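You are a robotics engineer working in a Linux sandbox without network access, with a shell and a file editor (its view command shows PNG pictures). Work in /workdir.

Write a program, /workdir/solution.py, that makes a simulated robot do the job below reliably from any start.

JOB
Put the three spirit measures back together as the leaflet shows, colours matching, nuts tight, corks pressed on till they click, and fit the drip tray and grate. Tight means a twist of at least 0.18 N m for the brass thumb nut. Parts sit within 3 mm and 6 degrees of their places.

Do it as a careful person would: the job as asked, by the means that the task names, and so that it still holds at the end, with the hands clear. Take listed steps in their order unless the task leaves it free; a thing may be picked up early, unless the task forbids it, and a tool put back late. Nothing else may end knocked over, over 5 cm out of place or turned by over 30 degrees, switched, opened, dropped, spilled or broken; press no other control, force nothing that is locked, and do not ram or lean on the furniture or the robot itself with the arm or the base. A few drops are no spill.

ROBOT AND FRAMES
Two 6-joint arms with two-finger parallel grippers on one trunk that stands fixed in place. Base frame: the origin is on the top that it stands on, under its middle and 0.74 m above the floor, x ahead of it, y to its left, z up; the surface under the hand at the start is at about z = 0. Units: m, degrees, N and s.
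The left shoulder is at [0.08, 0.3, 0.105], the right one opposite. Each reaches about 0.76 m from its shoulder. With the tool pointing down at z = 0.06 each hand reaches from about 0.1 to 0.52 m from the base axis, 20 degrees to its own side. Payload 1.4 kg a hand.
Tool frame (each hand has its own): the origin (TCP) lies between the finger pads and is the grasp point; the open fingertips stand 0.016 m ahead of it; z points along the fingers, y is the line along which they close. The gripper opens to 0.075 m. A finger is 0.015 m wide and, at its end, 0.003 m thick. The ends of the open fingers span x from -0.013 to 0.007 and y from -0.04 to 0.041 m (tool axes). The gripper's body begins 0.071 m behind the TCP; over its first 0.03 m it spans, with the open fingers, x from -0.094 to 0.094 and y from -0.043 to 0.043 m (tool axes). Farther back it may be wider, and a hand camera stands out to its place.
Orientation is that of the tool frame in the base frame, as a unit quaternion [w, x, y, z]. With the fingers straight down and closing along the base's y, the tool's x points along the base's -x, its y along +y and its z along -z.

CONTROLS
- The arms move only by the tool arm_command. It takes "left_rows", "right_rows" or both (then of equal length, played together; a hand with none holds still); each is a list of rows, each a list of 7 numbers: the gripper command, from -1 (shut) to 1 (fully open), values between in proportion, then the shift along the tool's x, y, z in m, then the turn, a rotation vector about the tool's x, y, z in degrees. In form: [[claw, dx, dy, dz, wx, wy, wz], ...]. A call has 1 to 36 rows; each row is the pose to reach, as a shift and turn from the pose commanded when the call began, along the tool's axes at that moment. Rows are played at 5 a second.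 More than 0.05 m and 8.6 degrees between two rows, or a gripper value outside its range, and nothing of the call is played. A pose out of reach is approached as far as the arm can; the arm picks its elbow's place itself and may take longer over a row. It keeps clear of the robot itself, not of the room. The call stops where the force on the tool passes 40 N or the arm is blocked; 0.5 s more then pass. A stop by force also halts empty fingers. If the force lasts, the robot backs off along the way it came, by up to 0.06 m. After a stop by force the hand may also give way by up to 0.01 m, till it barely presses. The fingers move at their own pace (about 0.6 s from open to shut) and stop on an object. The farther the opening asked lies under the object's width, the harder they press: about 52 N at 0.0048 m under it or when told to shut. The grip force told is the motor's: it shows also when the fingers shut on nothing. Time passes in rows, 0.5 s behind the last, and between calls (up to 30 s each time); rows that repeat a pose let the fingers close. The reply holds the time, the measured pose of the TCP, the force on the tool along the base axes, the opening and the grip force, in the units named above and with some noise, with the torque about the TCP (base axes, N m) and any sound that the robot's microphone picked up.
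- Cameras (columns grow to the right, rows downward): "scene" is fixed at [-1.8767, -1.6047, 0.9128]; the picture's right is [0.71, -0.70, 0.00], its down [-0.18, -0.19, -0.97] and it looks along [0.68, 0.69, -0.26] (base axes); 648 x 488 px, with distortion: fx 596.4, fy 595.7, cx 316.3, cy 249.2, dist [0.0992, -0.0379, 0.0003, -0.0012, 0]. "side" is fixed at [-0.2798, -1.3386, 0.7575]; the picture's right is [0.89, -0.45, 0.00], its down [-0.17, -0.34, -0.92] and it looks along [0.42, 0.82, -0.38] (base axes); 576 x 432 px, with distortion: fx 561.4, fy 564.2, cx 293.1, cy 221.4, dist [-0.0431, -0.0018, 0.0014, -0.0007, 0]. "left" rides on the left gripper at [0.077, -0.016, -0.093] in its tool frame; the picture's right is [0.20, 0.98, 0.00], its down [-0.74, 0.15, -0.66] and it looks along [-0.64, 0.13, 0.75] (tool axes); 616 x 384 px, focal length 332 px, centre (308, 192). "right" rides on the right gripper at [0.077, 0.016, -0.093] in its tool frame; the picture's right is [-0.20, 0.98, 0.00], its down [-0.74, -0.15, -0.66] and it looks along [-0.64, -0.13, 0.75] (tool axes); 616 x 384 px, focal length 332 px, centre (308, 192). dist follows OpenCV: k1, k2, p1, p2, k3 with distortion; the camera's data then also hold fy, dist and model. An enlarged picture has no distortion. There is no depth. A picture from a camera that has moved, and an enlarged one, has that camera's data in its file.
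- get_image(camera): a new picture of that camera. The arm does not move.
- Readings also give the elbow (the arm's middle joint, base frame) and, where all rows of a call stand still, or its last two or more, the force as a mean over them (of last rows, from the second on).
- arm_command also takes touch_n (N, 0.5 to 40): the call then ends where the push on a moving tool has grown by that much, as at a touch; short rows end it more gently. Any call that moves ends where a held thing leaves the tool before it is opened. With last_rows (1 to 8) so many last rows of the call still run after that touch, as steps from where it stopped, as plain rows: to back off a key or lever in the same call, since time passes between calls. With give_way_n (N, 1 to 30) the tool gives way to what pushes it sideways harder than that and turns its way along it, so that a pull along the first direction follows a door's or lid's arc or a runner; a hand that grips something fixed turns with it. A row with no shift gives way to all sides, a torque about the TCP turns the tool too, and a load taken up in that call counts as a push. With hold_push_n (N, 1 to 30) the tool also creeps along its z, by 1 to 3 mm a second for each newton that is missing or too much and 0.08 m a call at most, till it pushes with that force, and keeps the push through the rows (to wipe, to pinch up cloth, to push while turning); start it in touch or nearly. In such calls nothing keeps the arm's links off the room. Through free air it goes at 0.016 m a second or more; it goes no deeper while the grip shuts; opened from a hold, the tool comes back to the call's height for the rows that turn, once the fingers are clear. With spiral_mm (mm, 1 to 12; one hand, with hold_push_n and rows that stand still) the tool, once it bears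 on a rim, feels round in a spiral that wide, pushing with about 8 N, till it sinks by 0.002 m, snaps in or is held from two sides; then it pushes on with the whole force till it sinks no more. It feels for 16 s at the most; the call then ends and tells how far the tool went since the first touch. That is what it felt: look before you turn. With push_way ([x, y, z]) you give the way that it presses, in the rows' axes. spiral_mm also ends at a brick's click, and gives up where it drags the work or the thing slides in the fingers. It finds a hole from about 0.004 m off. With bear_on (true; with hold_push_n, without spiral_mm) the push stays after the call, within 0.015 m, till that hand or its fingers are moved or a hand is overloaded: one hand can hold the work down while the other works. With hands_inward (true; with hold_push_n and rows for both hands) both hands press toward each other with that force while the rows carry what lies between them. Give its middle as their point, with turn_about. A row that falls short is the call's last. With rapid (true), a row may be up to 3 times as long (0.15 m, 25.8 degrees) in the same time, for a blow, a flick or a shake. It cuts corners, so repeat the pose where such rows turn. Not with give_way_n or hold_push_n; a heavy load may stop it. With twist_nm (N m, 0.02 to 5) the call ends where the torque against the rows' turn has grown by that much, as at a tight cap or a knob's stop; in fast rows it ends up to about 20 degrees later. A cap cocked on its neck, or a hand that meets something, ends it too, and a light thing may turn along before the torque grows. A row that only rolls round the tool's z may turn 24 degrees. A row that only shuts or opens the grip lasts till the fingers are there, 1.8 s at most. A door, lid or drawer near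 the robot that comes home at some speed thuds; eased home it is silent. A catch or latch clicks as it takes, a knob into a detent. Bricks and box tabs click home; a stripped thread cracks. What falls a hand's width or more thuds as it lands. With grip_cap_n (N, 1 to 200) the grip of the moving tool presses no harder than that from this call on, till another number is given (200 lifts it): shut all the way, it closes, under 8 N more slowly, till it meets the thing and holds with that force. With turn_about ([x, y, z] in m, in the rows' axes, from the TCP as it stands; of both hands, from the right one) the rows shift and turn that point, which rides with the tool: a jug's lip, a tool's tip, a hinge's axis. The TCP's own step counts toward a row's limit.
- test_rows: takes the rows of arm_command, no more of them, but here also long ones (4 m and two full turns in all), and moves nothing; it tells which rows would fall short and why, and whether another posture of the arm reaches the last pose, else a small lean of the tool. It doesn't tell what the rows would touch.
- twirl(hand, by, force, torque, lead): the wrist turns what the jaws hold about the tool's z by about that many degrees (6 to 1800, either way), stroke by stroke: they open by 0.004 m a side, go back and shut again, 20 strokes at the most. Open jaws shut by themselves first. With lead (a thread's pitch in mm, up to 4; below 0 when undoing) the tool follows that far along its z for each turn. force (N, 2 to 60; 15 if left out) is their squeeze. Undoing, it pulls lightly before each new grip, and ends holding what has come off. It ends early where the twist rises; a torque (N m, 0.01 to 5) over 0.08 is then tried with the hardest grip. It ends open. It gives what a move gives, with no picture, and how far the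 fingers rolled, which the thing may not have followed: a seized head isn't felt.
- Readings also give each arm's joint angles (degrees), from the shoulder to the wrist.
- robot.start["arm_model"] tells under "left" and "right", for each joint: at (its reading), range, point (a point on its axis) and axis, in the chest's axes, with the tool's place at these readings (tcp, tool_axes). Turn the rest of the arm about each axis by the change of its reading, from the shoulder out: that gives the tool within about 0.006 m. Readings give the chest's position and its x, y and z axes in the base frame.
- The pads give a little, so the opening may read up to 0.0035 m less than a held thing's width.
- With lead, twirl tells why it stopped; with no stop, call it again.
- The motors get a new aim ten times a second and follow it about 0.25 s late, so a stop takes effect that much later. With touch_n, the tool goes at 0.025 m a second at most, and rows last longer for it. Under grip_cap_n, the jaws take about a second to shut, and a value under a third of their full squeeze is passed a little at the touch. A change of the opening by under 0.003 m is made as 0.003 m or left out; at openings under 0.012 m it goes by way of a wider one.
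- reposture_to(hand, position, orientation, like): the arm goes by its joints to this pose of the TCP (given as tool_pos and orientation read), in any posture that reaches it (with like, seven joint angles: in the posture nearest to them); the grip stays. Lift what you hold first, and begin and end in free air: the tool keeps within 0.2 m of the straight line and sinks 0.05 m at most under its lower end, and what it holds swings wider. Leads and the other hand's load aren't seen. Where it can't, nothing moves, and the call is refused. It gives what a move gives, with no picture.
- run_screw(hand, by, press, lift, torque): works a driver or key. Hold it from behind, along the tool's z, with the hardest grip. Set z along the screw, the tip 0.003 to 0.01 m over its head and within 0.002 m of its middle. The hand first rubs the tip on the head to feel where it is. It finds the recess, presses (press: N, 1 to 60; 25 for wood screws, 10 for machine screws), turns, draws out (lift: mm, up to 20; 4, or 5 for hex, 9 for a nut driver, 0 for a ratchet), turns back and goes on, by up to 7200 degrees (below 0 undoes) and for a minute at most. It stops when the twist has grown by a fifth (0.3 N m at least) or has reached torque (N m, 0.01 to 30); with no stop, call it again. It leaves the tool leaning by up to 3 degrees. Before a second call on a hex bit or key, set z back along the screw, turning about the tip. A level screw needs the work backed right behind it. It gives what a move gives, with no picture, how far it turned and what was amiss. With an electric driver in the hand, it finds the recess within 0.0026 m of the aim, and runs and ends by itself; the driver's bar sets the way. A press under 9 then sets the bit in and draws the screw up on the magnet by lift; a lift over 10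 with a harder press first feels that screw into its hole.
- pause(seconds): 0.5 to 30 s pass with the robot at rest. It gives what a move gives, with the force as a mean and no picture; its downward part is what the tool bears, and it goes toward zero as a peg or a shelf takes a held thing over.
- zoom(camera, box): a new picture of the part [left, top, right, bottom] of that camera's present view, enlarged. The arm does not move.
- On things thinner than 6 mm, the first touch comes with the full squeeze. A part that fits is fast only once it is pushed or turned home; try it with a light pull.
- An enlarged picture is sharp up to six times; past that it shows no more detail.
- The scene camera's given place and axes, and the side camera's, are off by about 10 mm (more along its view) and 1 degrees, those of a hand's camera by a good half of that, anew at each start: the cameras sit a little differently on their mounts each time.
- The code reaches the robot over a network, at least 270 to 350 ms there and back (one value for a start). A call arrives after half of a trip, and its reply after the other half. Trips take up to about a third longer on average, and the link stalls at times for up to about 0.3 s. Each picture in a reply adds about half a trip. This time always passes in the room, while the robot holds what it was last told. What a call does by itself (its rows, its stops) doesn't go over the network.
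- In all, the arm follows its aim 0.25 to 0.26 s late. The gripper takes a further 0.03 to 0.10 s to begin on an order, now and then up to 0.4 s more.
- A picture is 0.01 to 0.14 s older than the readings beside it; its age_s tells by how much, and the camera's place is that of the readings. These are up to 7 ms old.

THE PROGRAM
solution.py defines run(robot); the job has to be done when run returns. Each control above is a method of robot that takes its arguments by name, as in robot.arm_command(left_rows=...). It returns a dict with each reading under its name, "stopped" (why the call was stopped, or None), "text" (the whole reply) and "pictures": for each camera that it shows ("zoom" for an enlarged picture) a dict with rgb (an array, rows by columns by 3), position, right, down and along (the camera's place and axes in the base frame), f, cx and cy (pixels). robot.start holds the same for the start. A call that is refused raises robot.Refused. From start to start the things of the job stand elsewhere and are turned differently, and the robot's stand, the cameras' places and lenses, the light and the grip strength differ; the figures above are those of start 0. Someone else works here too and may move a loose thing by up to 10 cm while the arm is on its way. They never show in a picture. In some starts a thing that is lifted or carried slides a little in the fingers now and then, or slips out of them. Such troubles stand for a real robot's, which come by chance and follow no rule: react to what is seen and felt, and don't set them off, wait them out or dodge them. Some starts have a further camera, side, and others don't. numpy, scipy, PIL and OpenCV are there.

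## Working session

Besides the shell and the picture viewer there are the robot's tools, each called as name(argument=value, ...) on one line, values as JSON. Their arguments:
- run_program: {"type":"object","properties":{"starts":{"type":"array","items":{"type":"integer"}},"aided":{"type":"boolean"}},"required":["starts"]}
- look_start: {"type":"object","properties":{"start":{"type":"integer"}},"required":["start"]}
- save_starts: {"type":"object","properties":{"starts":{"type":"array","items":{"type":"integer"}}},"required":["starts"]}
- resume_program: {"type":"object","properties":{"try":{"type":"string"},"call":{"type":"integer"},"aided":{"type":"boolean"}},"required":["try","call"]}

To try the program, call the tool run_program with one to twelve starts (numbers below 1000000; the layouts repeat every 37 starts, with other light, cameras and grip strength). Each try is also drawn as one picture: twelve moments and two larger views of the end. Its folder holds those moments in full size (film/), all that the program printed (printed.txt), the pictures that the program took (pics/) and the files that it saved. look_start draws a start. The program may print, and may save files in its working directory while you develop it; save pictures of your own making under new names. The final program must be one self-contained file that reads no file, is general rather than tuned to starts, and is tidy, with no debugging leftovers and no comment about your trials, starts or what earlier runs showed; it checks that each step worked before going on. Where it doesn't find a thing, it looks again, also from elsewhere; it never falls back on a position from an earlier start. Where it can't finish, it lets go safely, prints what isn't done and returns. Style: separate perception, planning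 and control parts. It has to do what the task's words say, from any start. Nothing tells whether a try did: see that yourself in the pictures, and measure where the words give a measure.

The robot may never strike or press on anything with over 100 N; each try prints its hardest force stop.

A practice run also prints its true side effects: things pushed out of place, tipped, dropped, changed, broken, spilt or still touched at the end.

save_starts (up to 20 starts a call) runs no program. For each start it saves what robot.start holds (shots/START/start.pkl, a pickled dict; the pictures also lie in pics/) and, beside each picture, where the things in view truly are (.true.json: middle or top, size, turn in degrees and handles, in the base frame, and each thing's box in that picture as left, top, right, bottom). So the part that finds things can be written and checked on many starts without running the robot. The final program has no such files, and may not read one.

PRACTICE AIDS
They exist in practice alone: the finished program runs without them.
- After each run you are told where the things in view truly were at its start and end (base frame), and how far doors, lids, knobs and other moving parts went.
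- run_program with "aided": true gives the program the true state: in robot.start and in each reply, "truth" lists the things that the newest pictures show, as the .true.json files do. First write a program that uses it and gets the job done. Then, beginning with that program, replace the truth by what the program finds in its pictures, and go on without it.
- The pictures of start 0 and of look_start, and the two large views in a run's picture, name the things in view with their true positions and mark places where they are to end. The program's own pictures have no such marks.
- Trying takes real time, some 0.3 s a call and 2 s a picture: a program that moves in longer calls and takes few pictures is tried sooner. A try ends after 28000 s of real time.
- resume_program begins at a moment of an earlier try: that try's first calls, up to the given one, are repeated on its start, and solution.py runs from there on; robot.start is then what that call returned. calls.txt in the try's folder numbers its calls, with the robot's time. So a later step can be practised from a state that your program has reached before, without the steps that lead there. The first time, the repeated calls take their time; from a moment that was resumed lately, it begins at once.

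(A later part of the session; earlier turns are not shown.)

```bash
cd /workdir; wc -l src/*; cat build.sh; cat src/head.py src/geom.py src/calib.py
```

```text
   243 src/arm.py
    91 src/calib.py
   146 src/coll.py
    76 src/dev0.py
    80 src/dev1.py
    59 src/dev2.py
    20 src/e1.py
    33 src/e2.py
    23 src/e3.py
    13 src/e4.py
    17 src/e5.py
    66 src/e6.py
    61 src/e7.py
    67 src/e8.py
    15 src/e9.py
   381 src/find.py
   169 src/geom.py
    11 src/head.py
    38 src/kin.py
    67 src/log.py
   293 src/look.py
   320 src/plan.py
   147 src/scene.py
   223 src/things.py
   300 src/track.py
   489 src/work.py
  3448 total
#!/bin/sh
# usage: build.sh [RESUME python tuple] [STOP_AFTER python string] [extra python line]   (dev build with logging)
cd /workdir/src; for f in head geom track things calib find scene coll plan arm look work log; do cat $f.py; done > ../solution.py
echo "RESUME=${1:-None};STOP_AFTER=${2:-None}" >> ../solution.py
echo "$3" >> ../solution.py
cd ..; python3 -c "import solution"; date
"""Puts the bank of three spirit measures together with two arms and their hand cameras."""
import copy
import itertools

import cv2
import numpy as np
from scipy import ndimage
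from scipy.spatial.transform import Rotation

HANDS = ('left', 'right')
UP = np.array([0.0, 0.0, 1.0])


# ---------------------------------------------------------------- geometry

def unit(v):
    v = np.asarray(v, float)
    return v / (np.linalg.norm(v, axis=-1, keepdims=True) + 1e-12)


def wrap(angle):
    return (angle + np.pi) % (2 * np.pi) - np.pi


def about(axis, angle):
    """The rotation matrices about axis 0, 1 or 2 for an angle or an array of angles."""
    angle = np.asarray(angle, float)
    i, j = (axis + 1) % 3, (axis + 2) % 3
    R = np.zeros(angle.shape + (3, 3))
    R[..., axis, axis] = 1
    R[..., i, i] = R[..., j, j] = np.cos(angle)
    R[..., j, i] = np.sin(angle)
    R[..., i, j] = -np.sin(angle)
    return R


def turn_of(R):
    return Rotation.from_matrix(R).as_rotvec()


def turn_by(vector):
    return Rotation.from_rotvec(vector).as_matrix()


def turn_between(a, b):
    """The smallest rotation that takes direction a to direction b."""
    axis = np.cross(a, b)
    return turn_by(unit(axis) * np.arctan2(np.linalg.norm(axis), np.dot(a, b)))


def heading_of(v):
    return np.arctan2(v[1], v[0])


def corners_of(low, high):
    return np.array(list(itertools.product(*zip(low, high))))


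class Pose:
    """A rigid transform, or an array of them: p is the origin, the columns of R are the axes."""

    def __init__(self, p=(0, 0, 0), R=None):
        self.p = np.array(p, float)
        self.R = np.eye(3) if R is None else np.array(R, float)

    @staticmethod
    def stack(poses):
        return Pose([pose.p for pose in poses], [pose.R for pose in poses])

    def __len__(self):
        return len(self.p)

    def __getitem__(self, index):
        return Pose(self.p[index], self.R[index])

    def __matmul__(self, other):
        if isinstance(other, Pose):
            return Pose(self.p + (self.R @ other.p[..., None])[..., 0], self.R @ other.R)
        return np.asarray(other, float) @ self.R.T + self.p

    def inv(self):
        return Pose(-self.R.T @ self.p, self.R.T)

    def shifted(self, d):
        return Pose(self.p + d, self.R)

    def raised(self, height):
        return self.shifted(height * UP)

    def nudged(self, x, pivot):
        """Shifted by x[:3] and turned by the rotation vector x[3:] about the pivot."""
        turn = turn_by(x[3:])
        return Pose(pivot + turn @ (self.p - pivot) + x[:3], turn @ self.R)

    def offset_from(self, other, pivot):
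        """The x for which other.nudged(x, pivot) is this pose."""
        turn = self.R @ other.R.T
        return np.r_[self.p - pivot - turn @ (other.p - pivot), turn_of(turn)]

    def toward(self, other, share):
        return self.nudged(share * other.offset_from(self, self.p), self.p)


# ---------------------------------------------------------------- kinematics
# Joints: base yaw, shoulder, elbow, wrist pitch, wrist swing, roll (radians, the same senses for both arms).

ARM_BASE = {'left': np.array([0.06, 0.3, 0.105]), 'right': np.array([0.06, -0.3, 0.105])}
SHOULDER, UPPER_ARM, FOREARM = np.array([0.02, 0, 0]), np.array([0, 0, 0.264]), np.array([0.245, 0, 0.06])
WRIST, HAND = np.array([0.074, 0, 0]), np.array([0.044, 0, 0.1663])
TOOL_AT_ZERO = np.array([[0, 0, 1.0], [0, 1, 0], [-1, 0, 0]])
JOINT_LOW = np.radians([-148, -88, -74, -88, -88, -118])
JOINT_HIGH = np.radians([148, 118, 80, 88, 88, 118])


def arm_frames(hand, q):
    """For joint angles (..., 6): the places of shoulder, elbow, wrist, swing joint and TCP, and the link axes."""
    q = np.asarray(q, float)
    base = about(2, q[..., 0])
    upper, fore, wrist = (base @ about(1, q[..., 1:n].sum(-1)) for n in (2, 3, 4))
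    tool = wrist @ about(2, q[..., 4]) @ about(0, q[..., 5]) @ TOOL_AT_ZERO
    steps = [ARM_BASE[hand] + base @ SHOULDER, upper @ UPPER_ARM, fore @ FOREARM, wrist @ WRIST, tool @ HAND]
    return np.cumsum(steps, axis=0), (base, upper, fore, wrist, tool)


def forward(hand, q):
    places, axes = arm_frames(hand, q)
    return Pose(places[-1], axes[-1])


def jacobian(hand, q):
    """How the TCP shifts and the tool turns for a small turn of each joint."""
    places, (base, _, _, wrist, tool) = arm_frames(hand, q)
    axes = np.array([UP, base[:, 1], base[:, 1], base[:, 1], wrist[:, 2], tool[:, 2]])
    on_axis = np.array([ARM_BASE[hand], *places[:4], places[3]])
    return np.vstack([np.cross(axes, places[-1] - on_axis).T, axes.T])


def inverse(hand, p, R):
    """Joint angles for tool places (..., 3) and orientations (..., 3, 3); NaN where the arm is too short."""
    w = p - R @ HAND - ARM_BASE[hand]
    yaw = np.arctan2(w[..., 1], w[..., 0])
    rest = about(2, -yaw) @ R @ TOOL_AT_ZERO.T
    swing = np.arcsin(np.clip(rest[..., 1, 0], -1, 1))
    pitch = np.arctan2(-rest[..., 2, 0], rest[..., 0, 0])
    rest = about(2, -swing) @ about(1, -pitch) @ rest
    out = np.hypot(w[..., 0], w[..., 1]) - SHOULDER[0] - WRIST[0] * np.cos(pitch)
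    up = w[..., 2] + WRIST[0] * np.sin(pitch)
    span, upper = np.hypot(out, up), UPPER_ARM[2]
    cosine = (upper ** 2 + span ** 2 - FOREARM @ FOREARM) / (2 * upper * span)
    shoulder = np.arctan2(out, up) - np.arccos(np.where(np.abs(cosine) < 1, cosine, np.nan))
    fore = np.arctan2(FOREARM[2], FOREARM[0]) - np.arctan2(up - upper * np.cos(shoulder), out - upper * np.sin(shoulder))
    roll = np.arctan2(rest[..., 2, 1], rest[..., 1, 1])
    return np.stack([yaw, shoulder, fore - shoulder, pitch - fore, swing, roll], axis=-1)


def joint_room(q):
    """Degrees to the nearest joint limit; far below zero where there is no solution."""
    return np.degrees(np.nan_to_num(np.minimum(q - JOINT_LOW, JOINT_HIGH - q).min(-1), nan=-9))


def within_limits(q):
    return np.clip(q, JOINT_LOW + 0.02, JOINT_HIGH - 0.02)


def tool_axes(heading, lean):
    """Fingers down and closing level, the camera facing 'heading', the fingertips leaning that way by 'lean'."""
    return about(2, heading) @ about(1, np.pi / 2 - np.asarray(lean)) @ TOOL_AT_ZERO


def side_of(hand):
    return 1 if hand == 'right' else -1


def other_than(hand):
    return HANDS[hand == 'left']


def mirrored(hand, degrees):
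    """Joint angles for either hand from those of the right one."""
    return np.radians(degrees) * ((-1, 1, 1, 1, -1, -1) if hand == 'left' else 1)


# ---------------------------------------------------------------- perception: where the hands truly are

def gravity_torques(hand, q):
    """Roughly what the arm's weight puts on each joint (N m)."""
    (shoulder, elbow, wrist, swing, tcp), axes = arm_frames(hand, q)
    masses = [((shoulder + elbow) / 2, 1.3), ((elbow + wrist) / 2, 1.3), (swing + axes[3] @ (0, 0, 0.04), 0.4),
              (tcp + axes[4] @ (-0.04, 0, -0.115), 0.9)]
    pitch = axes[0][:, 1]
    joints = [(shoulder, pitch, 0), (elbow, pitch, 1), (wrist, pitch, 2), (swing, axes[3][:, 2], 3),
              (swing, axes[4][:, 2], 3)]
    return np.array([0.0] + [9.81 * np.cross(UP, sum(m * (c - place) for c, m in masses[first:])) @ axis
                             for place, axis, first in joints])


class Calibration:
    """A Kalman filter for the station's place and for how the links stray from the joint readings.

    Each joint has an offset, a give under gravity, a play, and a part that holds for the present posture only."""

    LOCAL = np.radians([0.2, 0.25, 0.25, 0.35, 0.35, 0.35])
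    SPREAD = np.r_[np.radians([1, 1, 1, 2.5, 2.5, 2.5, 0, 0.15, 0.15, 0.7, 0.7, 0.7, 0, 0, 0, 0.3, 0.3, 0.3]), LOCAL]
    FIT_NOISE = np.diag([0.00015] * 3 + [0.001] * 3) ** 2

    def __init__(self):
        size = len(self.SPREAD)
        self.slots = {hand: 3 + size * i + np.arange(size) for i, hand in enumerate(HANDS)}
        self.state = np.zeros(3 + 2 * size)
        self.covariance = np.diag(np.r_[0.02, 0.02, 0.06, self.SPREAD, self.SPREAD] ** 2)
        self.mounts = {hand: nominal_mount(hand) for hand in HANDS}

    @property
    def station(self):
        return Pose((*self.state[:2], 0), about(2, self.state[2]))

    def place_station(self, pose):
        self.state[:3] = (*pose.p[:2], heading_of(pose.R[:, 0]))

    @staticmethod
    def terms(hand, q):
        load = gravity_torques(hand, q)
        return np.hstack([np.eye(6), np.diag(load), np.diag(np.tanh(load / 0.1)), np.eye(6)])

    def stray(self, hand, q):
        return self.terms(hand, q) @ self.state[self.slots[hand]]

    def tool(self, hand, reading):
        return forward(hand, reading + self.stray(hand, reading))

    def camera(self, hand, reading):
        return self.tool(hand, reading) @ self.mounts[hand]

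    def moved(self, hand, distance):
        """The farther the hand has gone, the less of the last posture's own error is left."""
        local, kept = self.slots[hand][-6:], np.exp(-distance / 0.25)
        self.state[local] *= kept
        self.covariance[local] *= kept
        self.covariance[:, local] *= kept
        self.covariance[local, local] += (1 - kept ** 2) * self.LOCAL ** 2

    def apparent_shift(self, hand, reading, pivot):
        """How each entry of the state shifts and turns the station about the pivot, as this camera sees it."""
        effect = np.zeros((6, len(self.state)))
        effect[0, 0] = effect[1, 1] = effect[5, 2] = 1
        effect[:3, 2] = np.cross(UP, pivot - self.station.p)
        joints = jacobian(hand, reading)
        joints[:3] += np.cross(joints[3:].T, pivot - forward(hand, reading).p).T
        effect[:, self.slots[hand]] = -joints @ self.terms(hand, reading)
        return effect

    def spread(self, hand, reading, pivot):
        effect = self.apparent_shift(hand, reading, pivot)
        return effect @ self.covariance @ effect.T + self.FIT_NOISE

    def learn(self, hand, reading, fit):
        """Takes in a fit of the station that was made with this filter's station as guess and its spread."""
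        spread = self.spread(hand, reading, fit.pivot)
        gain = self.covariance @ self.apparent_shift(hand, reading, fit.pivot).T @ np.linalg.inv(spread)
        self.state += gain @ fit.pose.offset_from(self.station, fit.pivot)
        self.covariance -= gain @ (spread - np.linalg.inv(np.linalg.inv(spread) + fit.information)) @ gain.T


def fit_mount(hand, pictures):
    """Where the camera sits on the hand, from pictures of the open fingers that are set in the tool frame."""
    mount, shape = nominal_mount(hand), fingers_shape(FULL_OPENING)
    spread = [0.005] * 3 + [0.004] * 3
    fits = [fit_shape(pictures, shape, Pose(), spread, mount.p, reach=0.014, starts=[Pose(mount.R[:, 2] * depth)], blur=0.001)
            for depth in (-0.008, -0.004, 0.0, 0.004, 0.008)]
    best = max(fits, key=lambda fit: fit.support)
    return best.pose.inv() @ mount if best.support > 0.55 else None
```

```bash
cd /workdir; cat src/things.py src/scene.py
```

```text
# ---------------------------------------------------------------- the things of the job
# Station frame: the origin is on the table under the green rod, x points to the back, y to the red rod.

COLOURS = ('red', 'green', 'yellow')
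ROD_Y = {'red': 0.085, 'green': 0.0, 'yellow': -0.085}
ROD_TOP = {'red': 0.1893, 'green': 0.2033, 'yellow': 0.2233}
PIN_LENGTH, THREAD_LENGTH = 0.0245, 0.01
PLATE_LOW, PLATE_HIGH = (-0.1054, -0.1343, 0.0), (0.0392, 0.1343, 0.0053)
BEAM_LOW, BEAM_HIGH = (-0.0276, -0.1243, 0.0534), (0.0276, 0.1243, 0.078)
SEAT_RADIUS, SEAT_TOP = 0.01524, 0.0944
RIB_TOP, TRAY_X = 0.0093, -0.0699
CORNERS = ((1, 1), (1, -1), (-1, -1), (-1, 1))


def rod_shape(colour):
    top = ROD_TOP[colour]
    thread = top - PIN_LENGTH - THREAD_LENGTH
    shape = Shape()
    shape.cylinder(SEAT_RADIUS, BEAM_HIGH[2], 0.0911, rims=(0.5, 1))
    shape.circle(0.0134, SEAT_TOP)
    shape.posts.append((0, 0, 0.0134, 0.0911, SEAT_TOP))
    shape.cylinder(0.00397, SEAT_TOP, thread, rims=(0, 0), step=0.0025)
    shape.cylinder(0.00394, thread, top - PIN_LENGTH, rims=(0, 0), weight=0.5)
    shape.cylinder(0.0028, top - 0.023, top - 0.0013, rims=(0, 0.5), step=0.0015)
    shape.circle(0.002, top)
    return shape


def base_shape():
    """The station with nothing on it."""
    shape = Shape()
    shape.box(PLATE_LOW, PLATE_HIGH, weight=0)
    shape.box(BEAM_LOW, BEAM_HIGH, rounding=0.0016, step=0.004)
    (front, _, _), (back, left, top), rounding = PLATE_LOW, PLATE_HIGH, 0.0071
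    middles = [(x, side * (left - rounding), top) for x, side in
               ((back - rounding, 1), (front + rounding, 1), (front + rounding, -1), (back - rounding, -1))]
    shape.outline([middle + about(2, np.radians(90 * corner + turn))[:, 0] * rounding
                   for corner, middle in enumerate(middles) for turn in (0, 30, 60, 90)], step=0.005)
    for side in (1, -1):
        for x in (-0.0919, 0.0274):
            shape.outline((x, side * 0.1259, 0.006) + about(2, np.arange(6) * np.pi / 3)[..., 0] * 0.0041)
        shape.box((-0.021, side * 0.1096 - 0.0071, top), (0.021, side * 0.1096 + 0.0071, BEAM_LOW[2]), weight=0)
        for i, j in CORNERS:
            foot = np.array([i * 0.021, side * 0.1096 + j * 0.0071, 0.008])
            shape.line(foot, foot + 0.042 * UP, step=0.004, weight=0.5)
        for x, y, half in ((TRAY_X, 0.1131, (0.0146, 0.0017)), (-0.1004, 0.0751, (0.0017, 0.0147)),
                           (-0.0393, 0.0751, (0.0017, 0.0147))):
            middle = np.array([x, side * y])
            shape.box((*middle - half, top), (*middle + half, RIB_TOP), step=0.0042)
    for colour, y in ROD_Y.items():
        shape.include(rod_shape(colour), np.array([0, y, 0]))
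        shape.outline([(-0.0282, y + 0.019 + i * 0.0082, 0.0654 + j * 0.00745) for i, j in CORNERS])
        shape.line((-0.028, y, 0.0613), (-0.046, y, 0.0613), 0.0039)
        shape.box((-0.052, y - 0.003, 0.0466), (-0.027, y + 0.003, 0.0646), weight=0)
    return shape


# Fingers, in the tool frame, with y counted outward from the pad.
FINGER_EDGES = np.array([
    [[3.3, 0, 16], [-7.4, 0, 16.1]], [[-7.4, 0, 16.1], [-23.7, 0, -2.1]], [[3.3, 0, 16], [3.6, 2.2, 16.5]],
    [[3.6, 3.1, 15.6], [3.8, 7.7, -11.3]], [[3.8, 7.7, -11.3], [2.3, 13.1, -22.6]]]) / 1000
FINGER_HULLS = [np.array(corners) / 1000 for corners in (
    [[3.5, 0, 16.5], [-7.5, 0, 16.5], [3.6, 3.2, 16.5], [-7.5, 3.2, 16.5],
     [3.8, 0, -11], [3.8, 7.8, -11], [-32, 0, -11], [-32, 7.8, -11]],
    [[3.8, 0, -11], [3.8, 7.8, -11], [-32, 0, -11], [-32, 7.8, -11],
     [3.8, 2, -70], [3.8, 25, -70], [0, 27, -48], [-85, 2, -70], [-85, 25, -70]])]
PALM_HULL = corners_of((-0.094, -0.045, -0.1), (0.007, 0.045, -0.068))
FINGER_TIP = np.array([[0.0033, 0, 0.016], [-0.0074, 0, 0.016]])
PADS = np.array([-0.003, 0.0, 0.009])       # where the fingers hold a part
FULL_OPENING = 0.075


def fingers_shape(gap):
    shape = Shape()
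    for side in (1, -1):
        for a, b in (FINGER_EDGES + (0, gap / 2, 0)) * (1, side, 1):
            shape.line(a, b, step=0.0015)
    return shape


def nominal_mount(hand):
    """The hand camera's pose in the tool frame, as built."""
    side = side_of(hand)
    right, along = unit([-0.2022 * side, 0.9793, 0]), unit([-0.6428, -0.1327 * side, 0.7545])
    return Pose((0.0775, 0.016 * side, -0.0935), np.c_[right, np.cross(along, right), along])


class Kind:
    """A sort of part. Its frame stands in the middle of its foot, z up as it sits when fitted.

    grasps are tool poses in that frame, symmetries the poses in which the part looks the same, and rests the
    ways it can lie on the table. It is held by a place 'width' wide, with 'squeeze' newtons."""

    def __init__(self, name, colour, shape, half_size, height, width, squeeze, grasps, symmetries, rests):
        self.name, self.colour, self.shape, self.half_size, self.height = name, colour, shape, np.array(half_size), height
        self.width, self.squeeze, self.rests = width, squeeze, rests
        self.grasps, self.symmetries = Pose.stack(grasps), Pose.stack(symmetries)
        self.round = half_size[0] == half_size[1]
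        self.reversible = self.round and len(rests) == 2
        self.turned_over = Pose((0, 0, height), about(1, np.pi))
        self.middle = np.array([0, 0, height / 2])
        around = np.radians(np.arange(0, 360, 30 if self.round else 90) + 45)
        rim = np.c_[np.cos(around), np.sin(around)] * half_size * (1.04 if self.round else 2 ** 0.5)
        self.hull = np.array([(x, y, z) for x, y in rim for z in (0, height)])
        cells = [max(1, round(size / 0.016)) for size in (2 * half_size[0], 2 * half_size[1], height)]
        grid = itertools.product(*[(np.arange(n) + 0.5) / n - 0.5 for n in cells])
        self.cells = np.array([c for c in grid if not self.round or np.hypot(*c[:2]) < 0.4]) * (*2 * self.half_size, height)
        self.cells += self.middle
        self.cell_radius = min(0.011, 0.7 * height)

    def width_in(self, grasp):
        """How wide the part is between the fingers, for a tool pose in its frame or an array of them."""
        return np.where(np.abs(grasp.R[..., 2, 1]) > 0.7, self.height, self.width)


def grasp_at(point, heading, lean, floor, depth=0.009):
    """The tool with the given point between its pads, raised where its tips would reach below 'floor'."""
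    tool = Pose(point, tool_axes(heading, lean)) @ Pose((0.003, 0, -depth))
    return tool.raised(max(0.0, floor - (tool @ FINGER_TIP)[:, 2].min()))


def round_kind(name, colour, profile, rings, squeeze, hold, floor, depth=0.009, reversible=True, more_grasps=()):
    radius, height = np.max(profile, axis=0)
    grasps = [grasp_at((0, 0, hold), 0, lean, floor, depth) for lean in LEANS] + list(more_grasps)
    turned_over = Pose((0, 0, height), about(1, np.pi))
    spins = [Pose(R=about(2, spin)) for spin in np.radians(np.arange(0, 360, 10))]
    rests = [Pose(), Pose((-height / 2, 0, radius), about(1, np.pi / 2))] + [turned_over] * (not reversible)
    return Kind(name, colour, Shape().turned(profile, rings), (radius, radius), height, 2 * radius, squeeze, grasps,
                spins, rests)


def drum_kind(name, colour, radius, height, chamfer, hole, squeeze, floor):
    low, high = chamfer, height - chamfer
    rings = [(radius, low, 1), (radius, high, 1), (radius - chamfer, height, 0.4), (radius - chamfer, 0, 0.4),
             (hole, height, 1), (hole, 0, 1)]
    profile = [(radius - chamfer, 0), (radius, low), (radius, high), (radius - chamfer, height)]
    return round_kind(name, colour, profile, rings, squeeze, height / 2, floor)


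def tube_kind(colour, height):
    radius = 0.01955
    rings = [(radius, z, weight) for edge, weight in ((0, 0.3), (BAND[0], 1), (BAND[1], 1)) for z in (edge, height - edge)]
    return round_kind(colour + ' tube', colour, [(radius, 0), (radius, height)], rings, 20, height - 0.028, 0.01, depth=0.005)


def head_kind(colour):
    profile = [(0.015, 0), (0.015, 0.002), (0.0152, 0.004), (0.0152, 0.0075), (0.02145, 0.0075), (0.02145, 0.0194), (0.0209, 0.02)]
    rings = [(0.02145, 0.0075, 1), (0.02145, 0.0194, 1), (0.0209, 0.02, 0.4), (0.00555, 0.02, 1), (0.0145, 0, 0.3)]
    return round_kind(colour + ' head', colour, profile, rings, 30, 0.0135, 0.005, reversible=False)


def cork_kind():
    profile = [(0.0112, 0), (0.01155, 0.0174), (0.0089, 0.0298)]
    rings = [(0.0112, 0, 1), (0.01155, 0.0174, 0.5), (0.0089, 0.0298, 1), (0.0042, 0, 1), (0.0028, 0.0298, 1)]
    by_ends = [Pose((0, 0, 0.0149), about(0, turn)) @ Pose((0.003, 0, -0.009)) for turn in (np.pi / 2, -np.pi / 2)]
    return round_kind('cork', 'tan', profile, rings, 200, 0.011, 0.002, reversible=False, more_grasps=by_ends)


def long_kind(name, shape, half_size, height, holds, floor):
    """Each hold is a point near one end and the heading of the thin wall that is pinched there; the other end has its like."""
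    grasps = [grasp_at(np.multiply(point, (1, end, 1)), heading + turn, lean, floor) for point, heading in holds
              for end in (1, -1) for turn in (0, np.pi) for lean in np.radians(np.arange(-60, 61, 7.5))]
    rests = [Pose(), Pose((-height / 2, 0, half_size[0]), about(1, np.pi / 2))]
    return Kind(name, None, shape, half_size, height, 0.003, 200, grasps, [Pose(), Pose(R=about(2, np.pi))], rests)


def tray_kind():
    (x, y), top, bead, wall, floor = (0.02715, 0.11), 0.0172, 0.001, 0.0029, 0.0037
    shape = Shape()
    shape.box((-x, -y, 0), (x, y, floor), bead, weight=0)
    for side in (1, -1):
        shape.box((side * (x - bead) - bead, -y, 0), (side * (x - bead) + bead, y, top), bead, weight=0)
        shape.box((-x, side * (y - bead) - bead, 0), (x, side * (y - bead) + bead, top), bead, weight=0)
        for inset, z, radius, weight in ((bead, top - bead, bead, 1), (bead, bead, bead, 1), (wall, floor, 0, 0.5)):
            shape.line((side * (x - inset), -0.104, z), (side * (x - inset), 0.104, z), radius, 0.004, weight)
            shape.line((-0.021, side * (y - inset), z), (0.021, side * (y - inset), z), radius, 0.002, 1.5 * weight)
    holds = [((-0.026, 0.075, 0.013), np.pi / 2), ((-0.026, 0.093, 0.013), np.pi / 2), ((0, 0.1087, 0.013), 0)]
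    return long_kind('tray', shape, (x, y), top, holds, 0.0065)


def grate_kind():
    shape, half, end, top = Shape(), 0.0027, 0.1055, 0.0128
    for x in np.arange(-2, 3) * 0.01028:
        shape.box((x - half, -end, GRATE_LEGS), (x + half, end, top), weight=0)
        for side in (1, -1):
            shape.line((x + side * half, -0.103, top), (x + side * half, 0.103, top), step=0.006)
            shape.line((x - 0.0018, side * end, top), (x + 0.0018, side * end, top), weight=2)
    for y in (0.0426, -0.0426):
        shape.box((-0.0014, y - 0.0109, top), (0.0014, y + 0.0109, 0.026), step=0.0021, weight=1.5)
    for y in (-0.1006, 0, 0.1006):
        shape.box((-0.0225, y - 0.0019, 0), (0.0225, y + 0.0019, GRATE_LEGS), step=0.004, weight=0.4)
        for side in (1, -1):
            shape.line((-0.021, y + side * 0.0019, GRATE_LEGS), (0.021, y + side * 0.0019, GRATE_LEGS), step=0.003)
    return long_kind('grate', shape, (0.0233, end), 0.026, [((0, 0.0426, 0.021), np.pi / 2)], 0.0158)


SPIGOT, TRAY_FLOOR, GRATE_LEGS = 0.007, 0.0034, 0.01
NUT_REST, CORK_GAP = 0.008, 0.0053      # a loose nut over its head; a pressed cork over its nut
PITCH = 0.00125
BAND = (0.0112, 0.0158)         # of a tube, from either end
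LEANS = np.radians(np.arange(-175, 181, 5))
RING = drum_kind('ring', 'orange', 0.02205, 0.008, 0.0005, 0.0157, 8, 0.001)
FLOAT = drum_kind('float', 'blue', 0.0105, 0.0171, 0.0006, 0.00585, 25, 0.003)
NUT = drum_kind('nut', 'yellow', 0.0133, 0.012, 0.0004, 0.0053, 25, 0.0025)
TUBES = {colour: tube_kind(colour, height) for colour, height in zip(COLOURS, (0.055, 0.069, 0.089))}
HEADS = {colour: head_kind(colour) for colour in COLOURS}
CORK, TRAY, GRATE = cork_kind(), tray_kind(), grate_kind()
NEEDED = {**dict.fromkeys((RING, FLOAT, NUT, CORK), 3), **dict.fromkeys((*TUBES.values(), *HEADS.values(), TRAY, GRATE), 1)}

# The leaflet's steps. A place is the colour of a rod, or the front of the station.
STEPS = [(kinds[colour] if isinstance(kinds, dict) else kinds, colour)
         for kinds in (RING, FLOAT, TUBES, HEADS, NUT, CORK) for colour in COLOURS] + [(TRAY, 'front'), (GRATE, 'front')]


def goal_of(kind, place):
    """Where a part belongs, in the station's frame."""
    if not kind.round:
        return Pose((TRAY_X, 0, PLATE_HIGH[2] + TRAY_FLOOR * (kind is GRATE)))
    stack = [RING, TUBES[place], HEADS[place], NUT, CORK]
    feet = np.cumsum([BEAM_HIGH[2], RING.height, stack[1].height - SPIGOT, stack[2].height, NUT.height + CORK_GAP])
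    return Pose((0, ROD_Y[place], SEAT_TOP if kind is FLOAT else feet[stack.index(kind)]))


# ---------------------------------------------------------------- perception: what is where

KIT_RADIUS = 0.64           # farther from the station, things belong to other jobs


def overlap(one, other):
    """Whether two sightings claim the same place."""
    if one.kind.round and other.kind.round:
        return np.linalg.norm((one.middle - other.middle)[:2]) < 0.03
    a, b = ((part.pose @ part.kind.cells)[:, :2] for part in (one, other))
    return np.linalg.norm(a[:, None] - b, axis=2).min() < 0.008


def is_gone(picture, part):
    """Whether the picture shows bare table where an opaque part was."""
    shown = picture.shows(picture.project(part.pose @ part.kind.hull)).mean()
    if part.kind in TUBES.values() or shown < (1 if part.kind.round else 0.5):
        return False
    return bare_mask(picture)[outline_mask(picture, part.kind, part.pose, 0.004)].mean() > 0.95


class Scene:
    """The station with what is fitted to it, the loose parts and the room."""

    def __init__(self):
        self.calibration = Calibration()
        self.fitted = []                # kind, place
        self.loose = []
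        self.dismissed = []             # sightings that a close look did not bear out
        self.fallen = set()             # kinds that may lie toppled
        self.room = None

    @property
    def station(self):
        return self.calibration.station

    def goal(self, kind, place):
        return self.station @ goal_of(kind, place)

    def station_shape(self):
        shape = base_shape()
        for kind, place in self.fitted:
            shape.include(kind.shape, goal_of(kind, place).p, weight=0.35 * kind.round)
        return shape

    def locate_station(self, pictures, pivot=None):
        """Fits the station to pictures from one posture, learns from that and corrects their cameras."""
        calibration, hand, reading = self.calibration, pictures[0].hand, pictures[0].reading
        pivot = self.station @ (0, 0, 0.1) if pivot is None else pivot
        spread, shape = calibration.spread(hand, reading, pivot), self.station_shape()
        doubt = np.sqrt(np.diag(spread))
        turns = (0, -3, 3, -6, 6) if doubt[5] > 0.025 else (0,)
        fit = fit_shape(pictures, shape, self.station, spread, pivot, min(0.08, 3 * doubt[:3].max() + 0.002),
                        turned_about(self.station, pivot, turns), np.clip(doubt[:3].max(), 0.0015, 0.006))
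        found = fit.support > (0.5 if doubt[:3].max() > 0.005 else 0.45) and fit.count > 40
        note('  station', hand, 'doubt', doubt[:3] * 1000, 'shift', fit.pose.offset_from(self.station, pivot) * np.repeat((1000, 57.3), 3), round(fit.support, 2), fit.count)
        if found:
            calibration.learn(hand, reading, fit)
            self.correct(pictures)
        return found

    def correct(self, pictures):
        for picture in pictures:
            picture.camera = self.calibration.camera(picture.hand, picture.reading)

    def on_station(self, point):
        local = (self.station.inv() @ point)[:2]
        return (local > PLATE_LOW[:2]).all() and (local < PLATE_HIGH[:2]).all()

    def without_station(self, picture):
        """A copy of the picture in which the station and the trunk count as hidden, and the station's plate as table."""
        rods = [corners_of((-0.005, y - 0.005, 0.07), (0.005, y + 0.005, ROD_TOP[colour])) for colour, y in ROD_Y.items()]
        bodies = [corners_of(BEAM_LOW, BEAM_HIGH), *rods] + [goal_of(kind, place) @ kind.hull for kind, place in self.fitted]
        picture = picture.without(corners_of((-0.035, -0.035, 0), (0.035, 0.035, 0.1)), *(self.station @ body for body in bodies))
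        covered = picture.without(self.station @ corners_of(PLATE_LOW, PLATE_HIGH))
        plate = (covered.blocked > picture.blocked) & (np.linalg.norm(picture.tint - GREY, axis=2) < 0.2)
        picture.tint = picture.tint * ~plate[..., None]
        return picture

    def without_plate(self, picture):
        """Hides the plate as well, whose edges may pass for a part's, unless a part may have fallen on it."""
        if any(kind.round for kind in self.fallen):
            return picture
        return picture.without(self.station @ corners_of(PLATE_LOW, PLATE_HIGH))

    def missing(self, kinds):
        """Those of the kinds of which not all parts are fitted or have been seen from near."""
        known = [kind for kind, _ in self.fitted] + [part.kind for part in self.loose if part.sure]
        return [kind for kind in kinds if known.count(kind) < NEEDED[kind]]

    def sightings_in(self, pictures):
        tubes, found = self.missing(TUBES.values()), []
        for picture in pictures:
            clear = tube_parts(self.without_plate(picture), tubes, self.fallen & set(tubes)) if tubes else []
            for part in opaque_parts(picture) + clear:
                part.trust *= min(1.0, 0.4 / np.linalg.norm(part.middle - picture.camera.p))
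                found.append(part)
        for hand in {picture.hand for picture in pictures if self.missing((TRAY, GRATE))}:
            own = [self.without_plate(picture) for picture in pictures if picture.hand == hand]
            found += long_parts(own, self.fallen & {TRAY, GRATE})
        return [part.at_rest() for part in found
                if (part.kind in self.fallen or not self.on_station(part.middle))
                and np.linalg.norm(part.middle - self.station.p) < KIT_RADIUS
                and not any(overlap(part, other) and other.kind in relatives(part.kind) for other in self.dismissed)]

    def take_in(self, pictures):
        """Brings the list of loose parts up to date with wide pictures."""
        pictures = [self.without_station(picture) for picture in pictures]
        self.loose = [part for part in self.loose if not any(is_gone(picture, part) for picture in pictures)]
        fresh = []
        for part in sorted(self.sightings_in(pictures), key=lambda part: -part.trust):
            same = [other for other in self.loose if other.sure and overlap(part, other)]
            if not same and not any(overlap(part, other) for other in fresh):
                fresh.append(part)
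        self.loose = fresh + [part for part in self.loose if not any(overlap(part, other) for other in fresh)]

    def confirm(self, part):
        """Takes in a part that was seen from near. Once all of a sort are known, other sightings of it were false."""
        part.sure = True
        self.loose = [other for other in self.loose if not overlap(part, other)] + [part]
        self.loose = [other for other in self.loose if other.sure or self.missing(relatives(other.kind))]

    def candidates(self, kind):
        """The loose parts that are or may be of this kind, the likeliest first."""
        parts = [part for part in self.loose if part.kind is kind or part.kind in relatives(kind) and not part.sure]
        return sorted(parts, key=lambda part: (part.kind is not kind, 0.5 * np.linalg.norm(part.middle - self.station.p) - part.trust))

    def offset(self, part, place):
        """A part's pose in the frame of its place; of its symmetries, the least turned."""
        poses = self.goal(part.kind, place).inv() @ part.pose @ part.kind.symmetries
        return poses[np.trace(poses.R, axis1=1, axis2=2).argmax()]

    def misfit(self, part, place):
        """How far a part is from its place: sideways and, at its highest, in height (m); and its tilt (radians)."""
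        offset, middle = self.offset(part, place), part.kind.middle
        points = middle[None] if part.kind.round else part.kind.hull[::2]
        return (np.linalg.norm((offset @ middle - middle)[:2]), (offset @ points - points)[:, 2].max(),
                np.arccos(offset.R[2, 2].clip(-1, 1)))

    def sits_right(self, part, place):
        """Whether a part is in its place; a nut or a cork may still have to be driven home."""
        aside, over, tilt = self.misfit(part, place)
        spare = 0.009 if part.kind in (NUT, CORK) else 0.0
        most_aside, most_over = {TRAY: (0.004, 0.0024), GRATE: (0.0028, 0.0022)}.get(part.kind, (0.0032, 0.003 + spare))
        return aside < most_aside and -0.004 < over < most_over and tilt < np.radians(9 if spare else 6)
```

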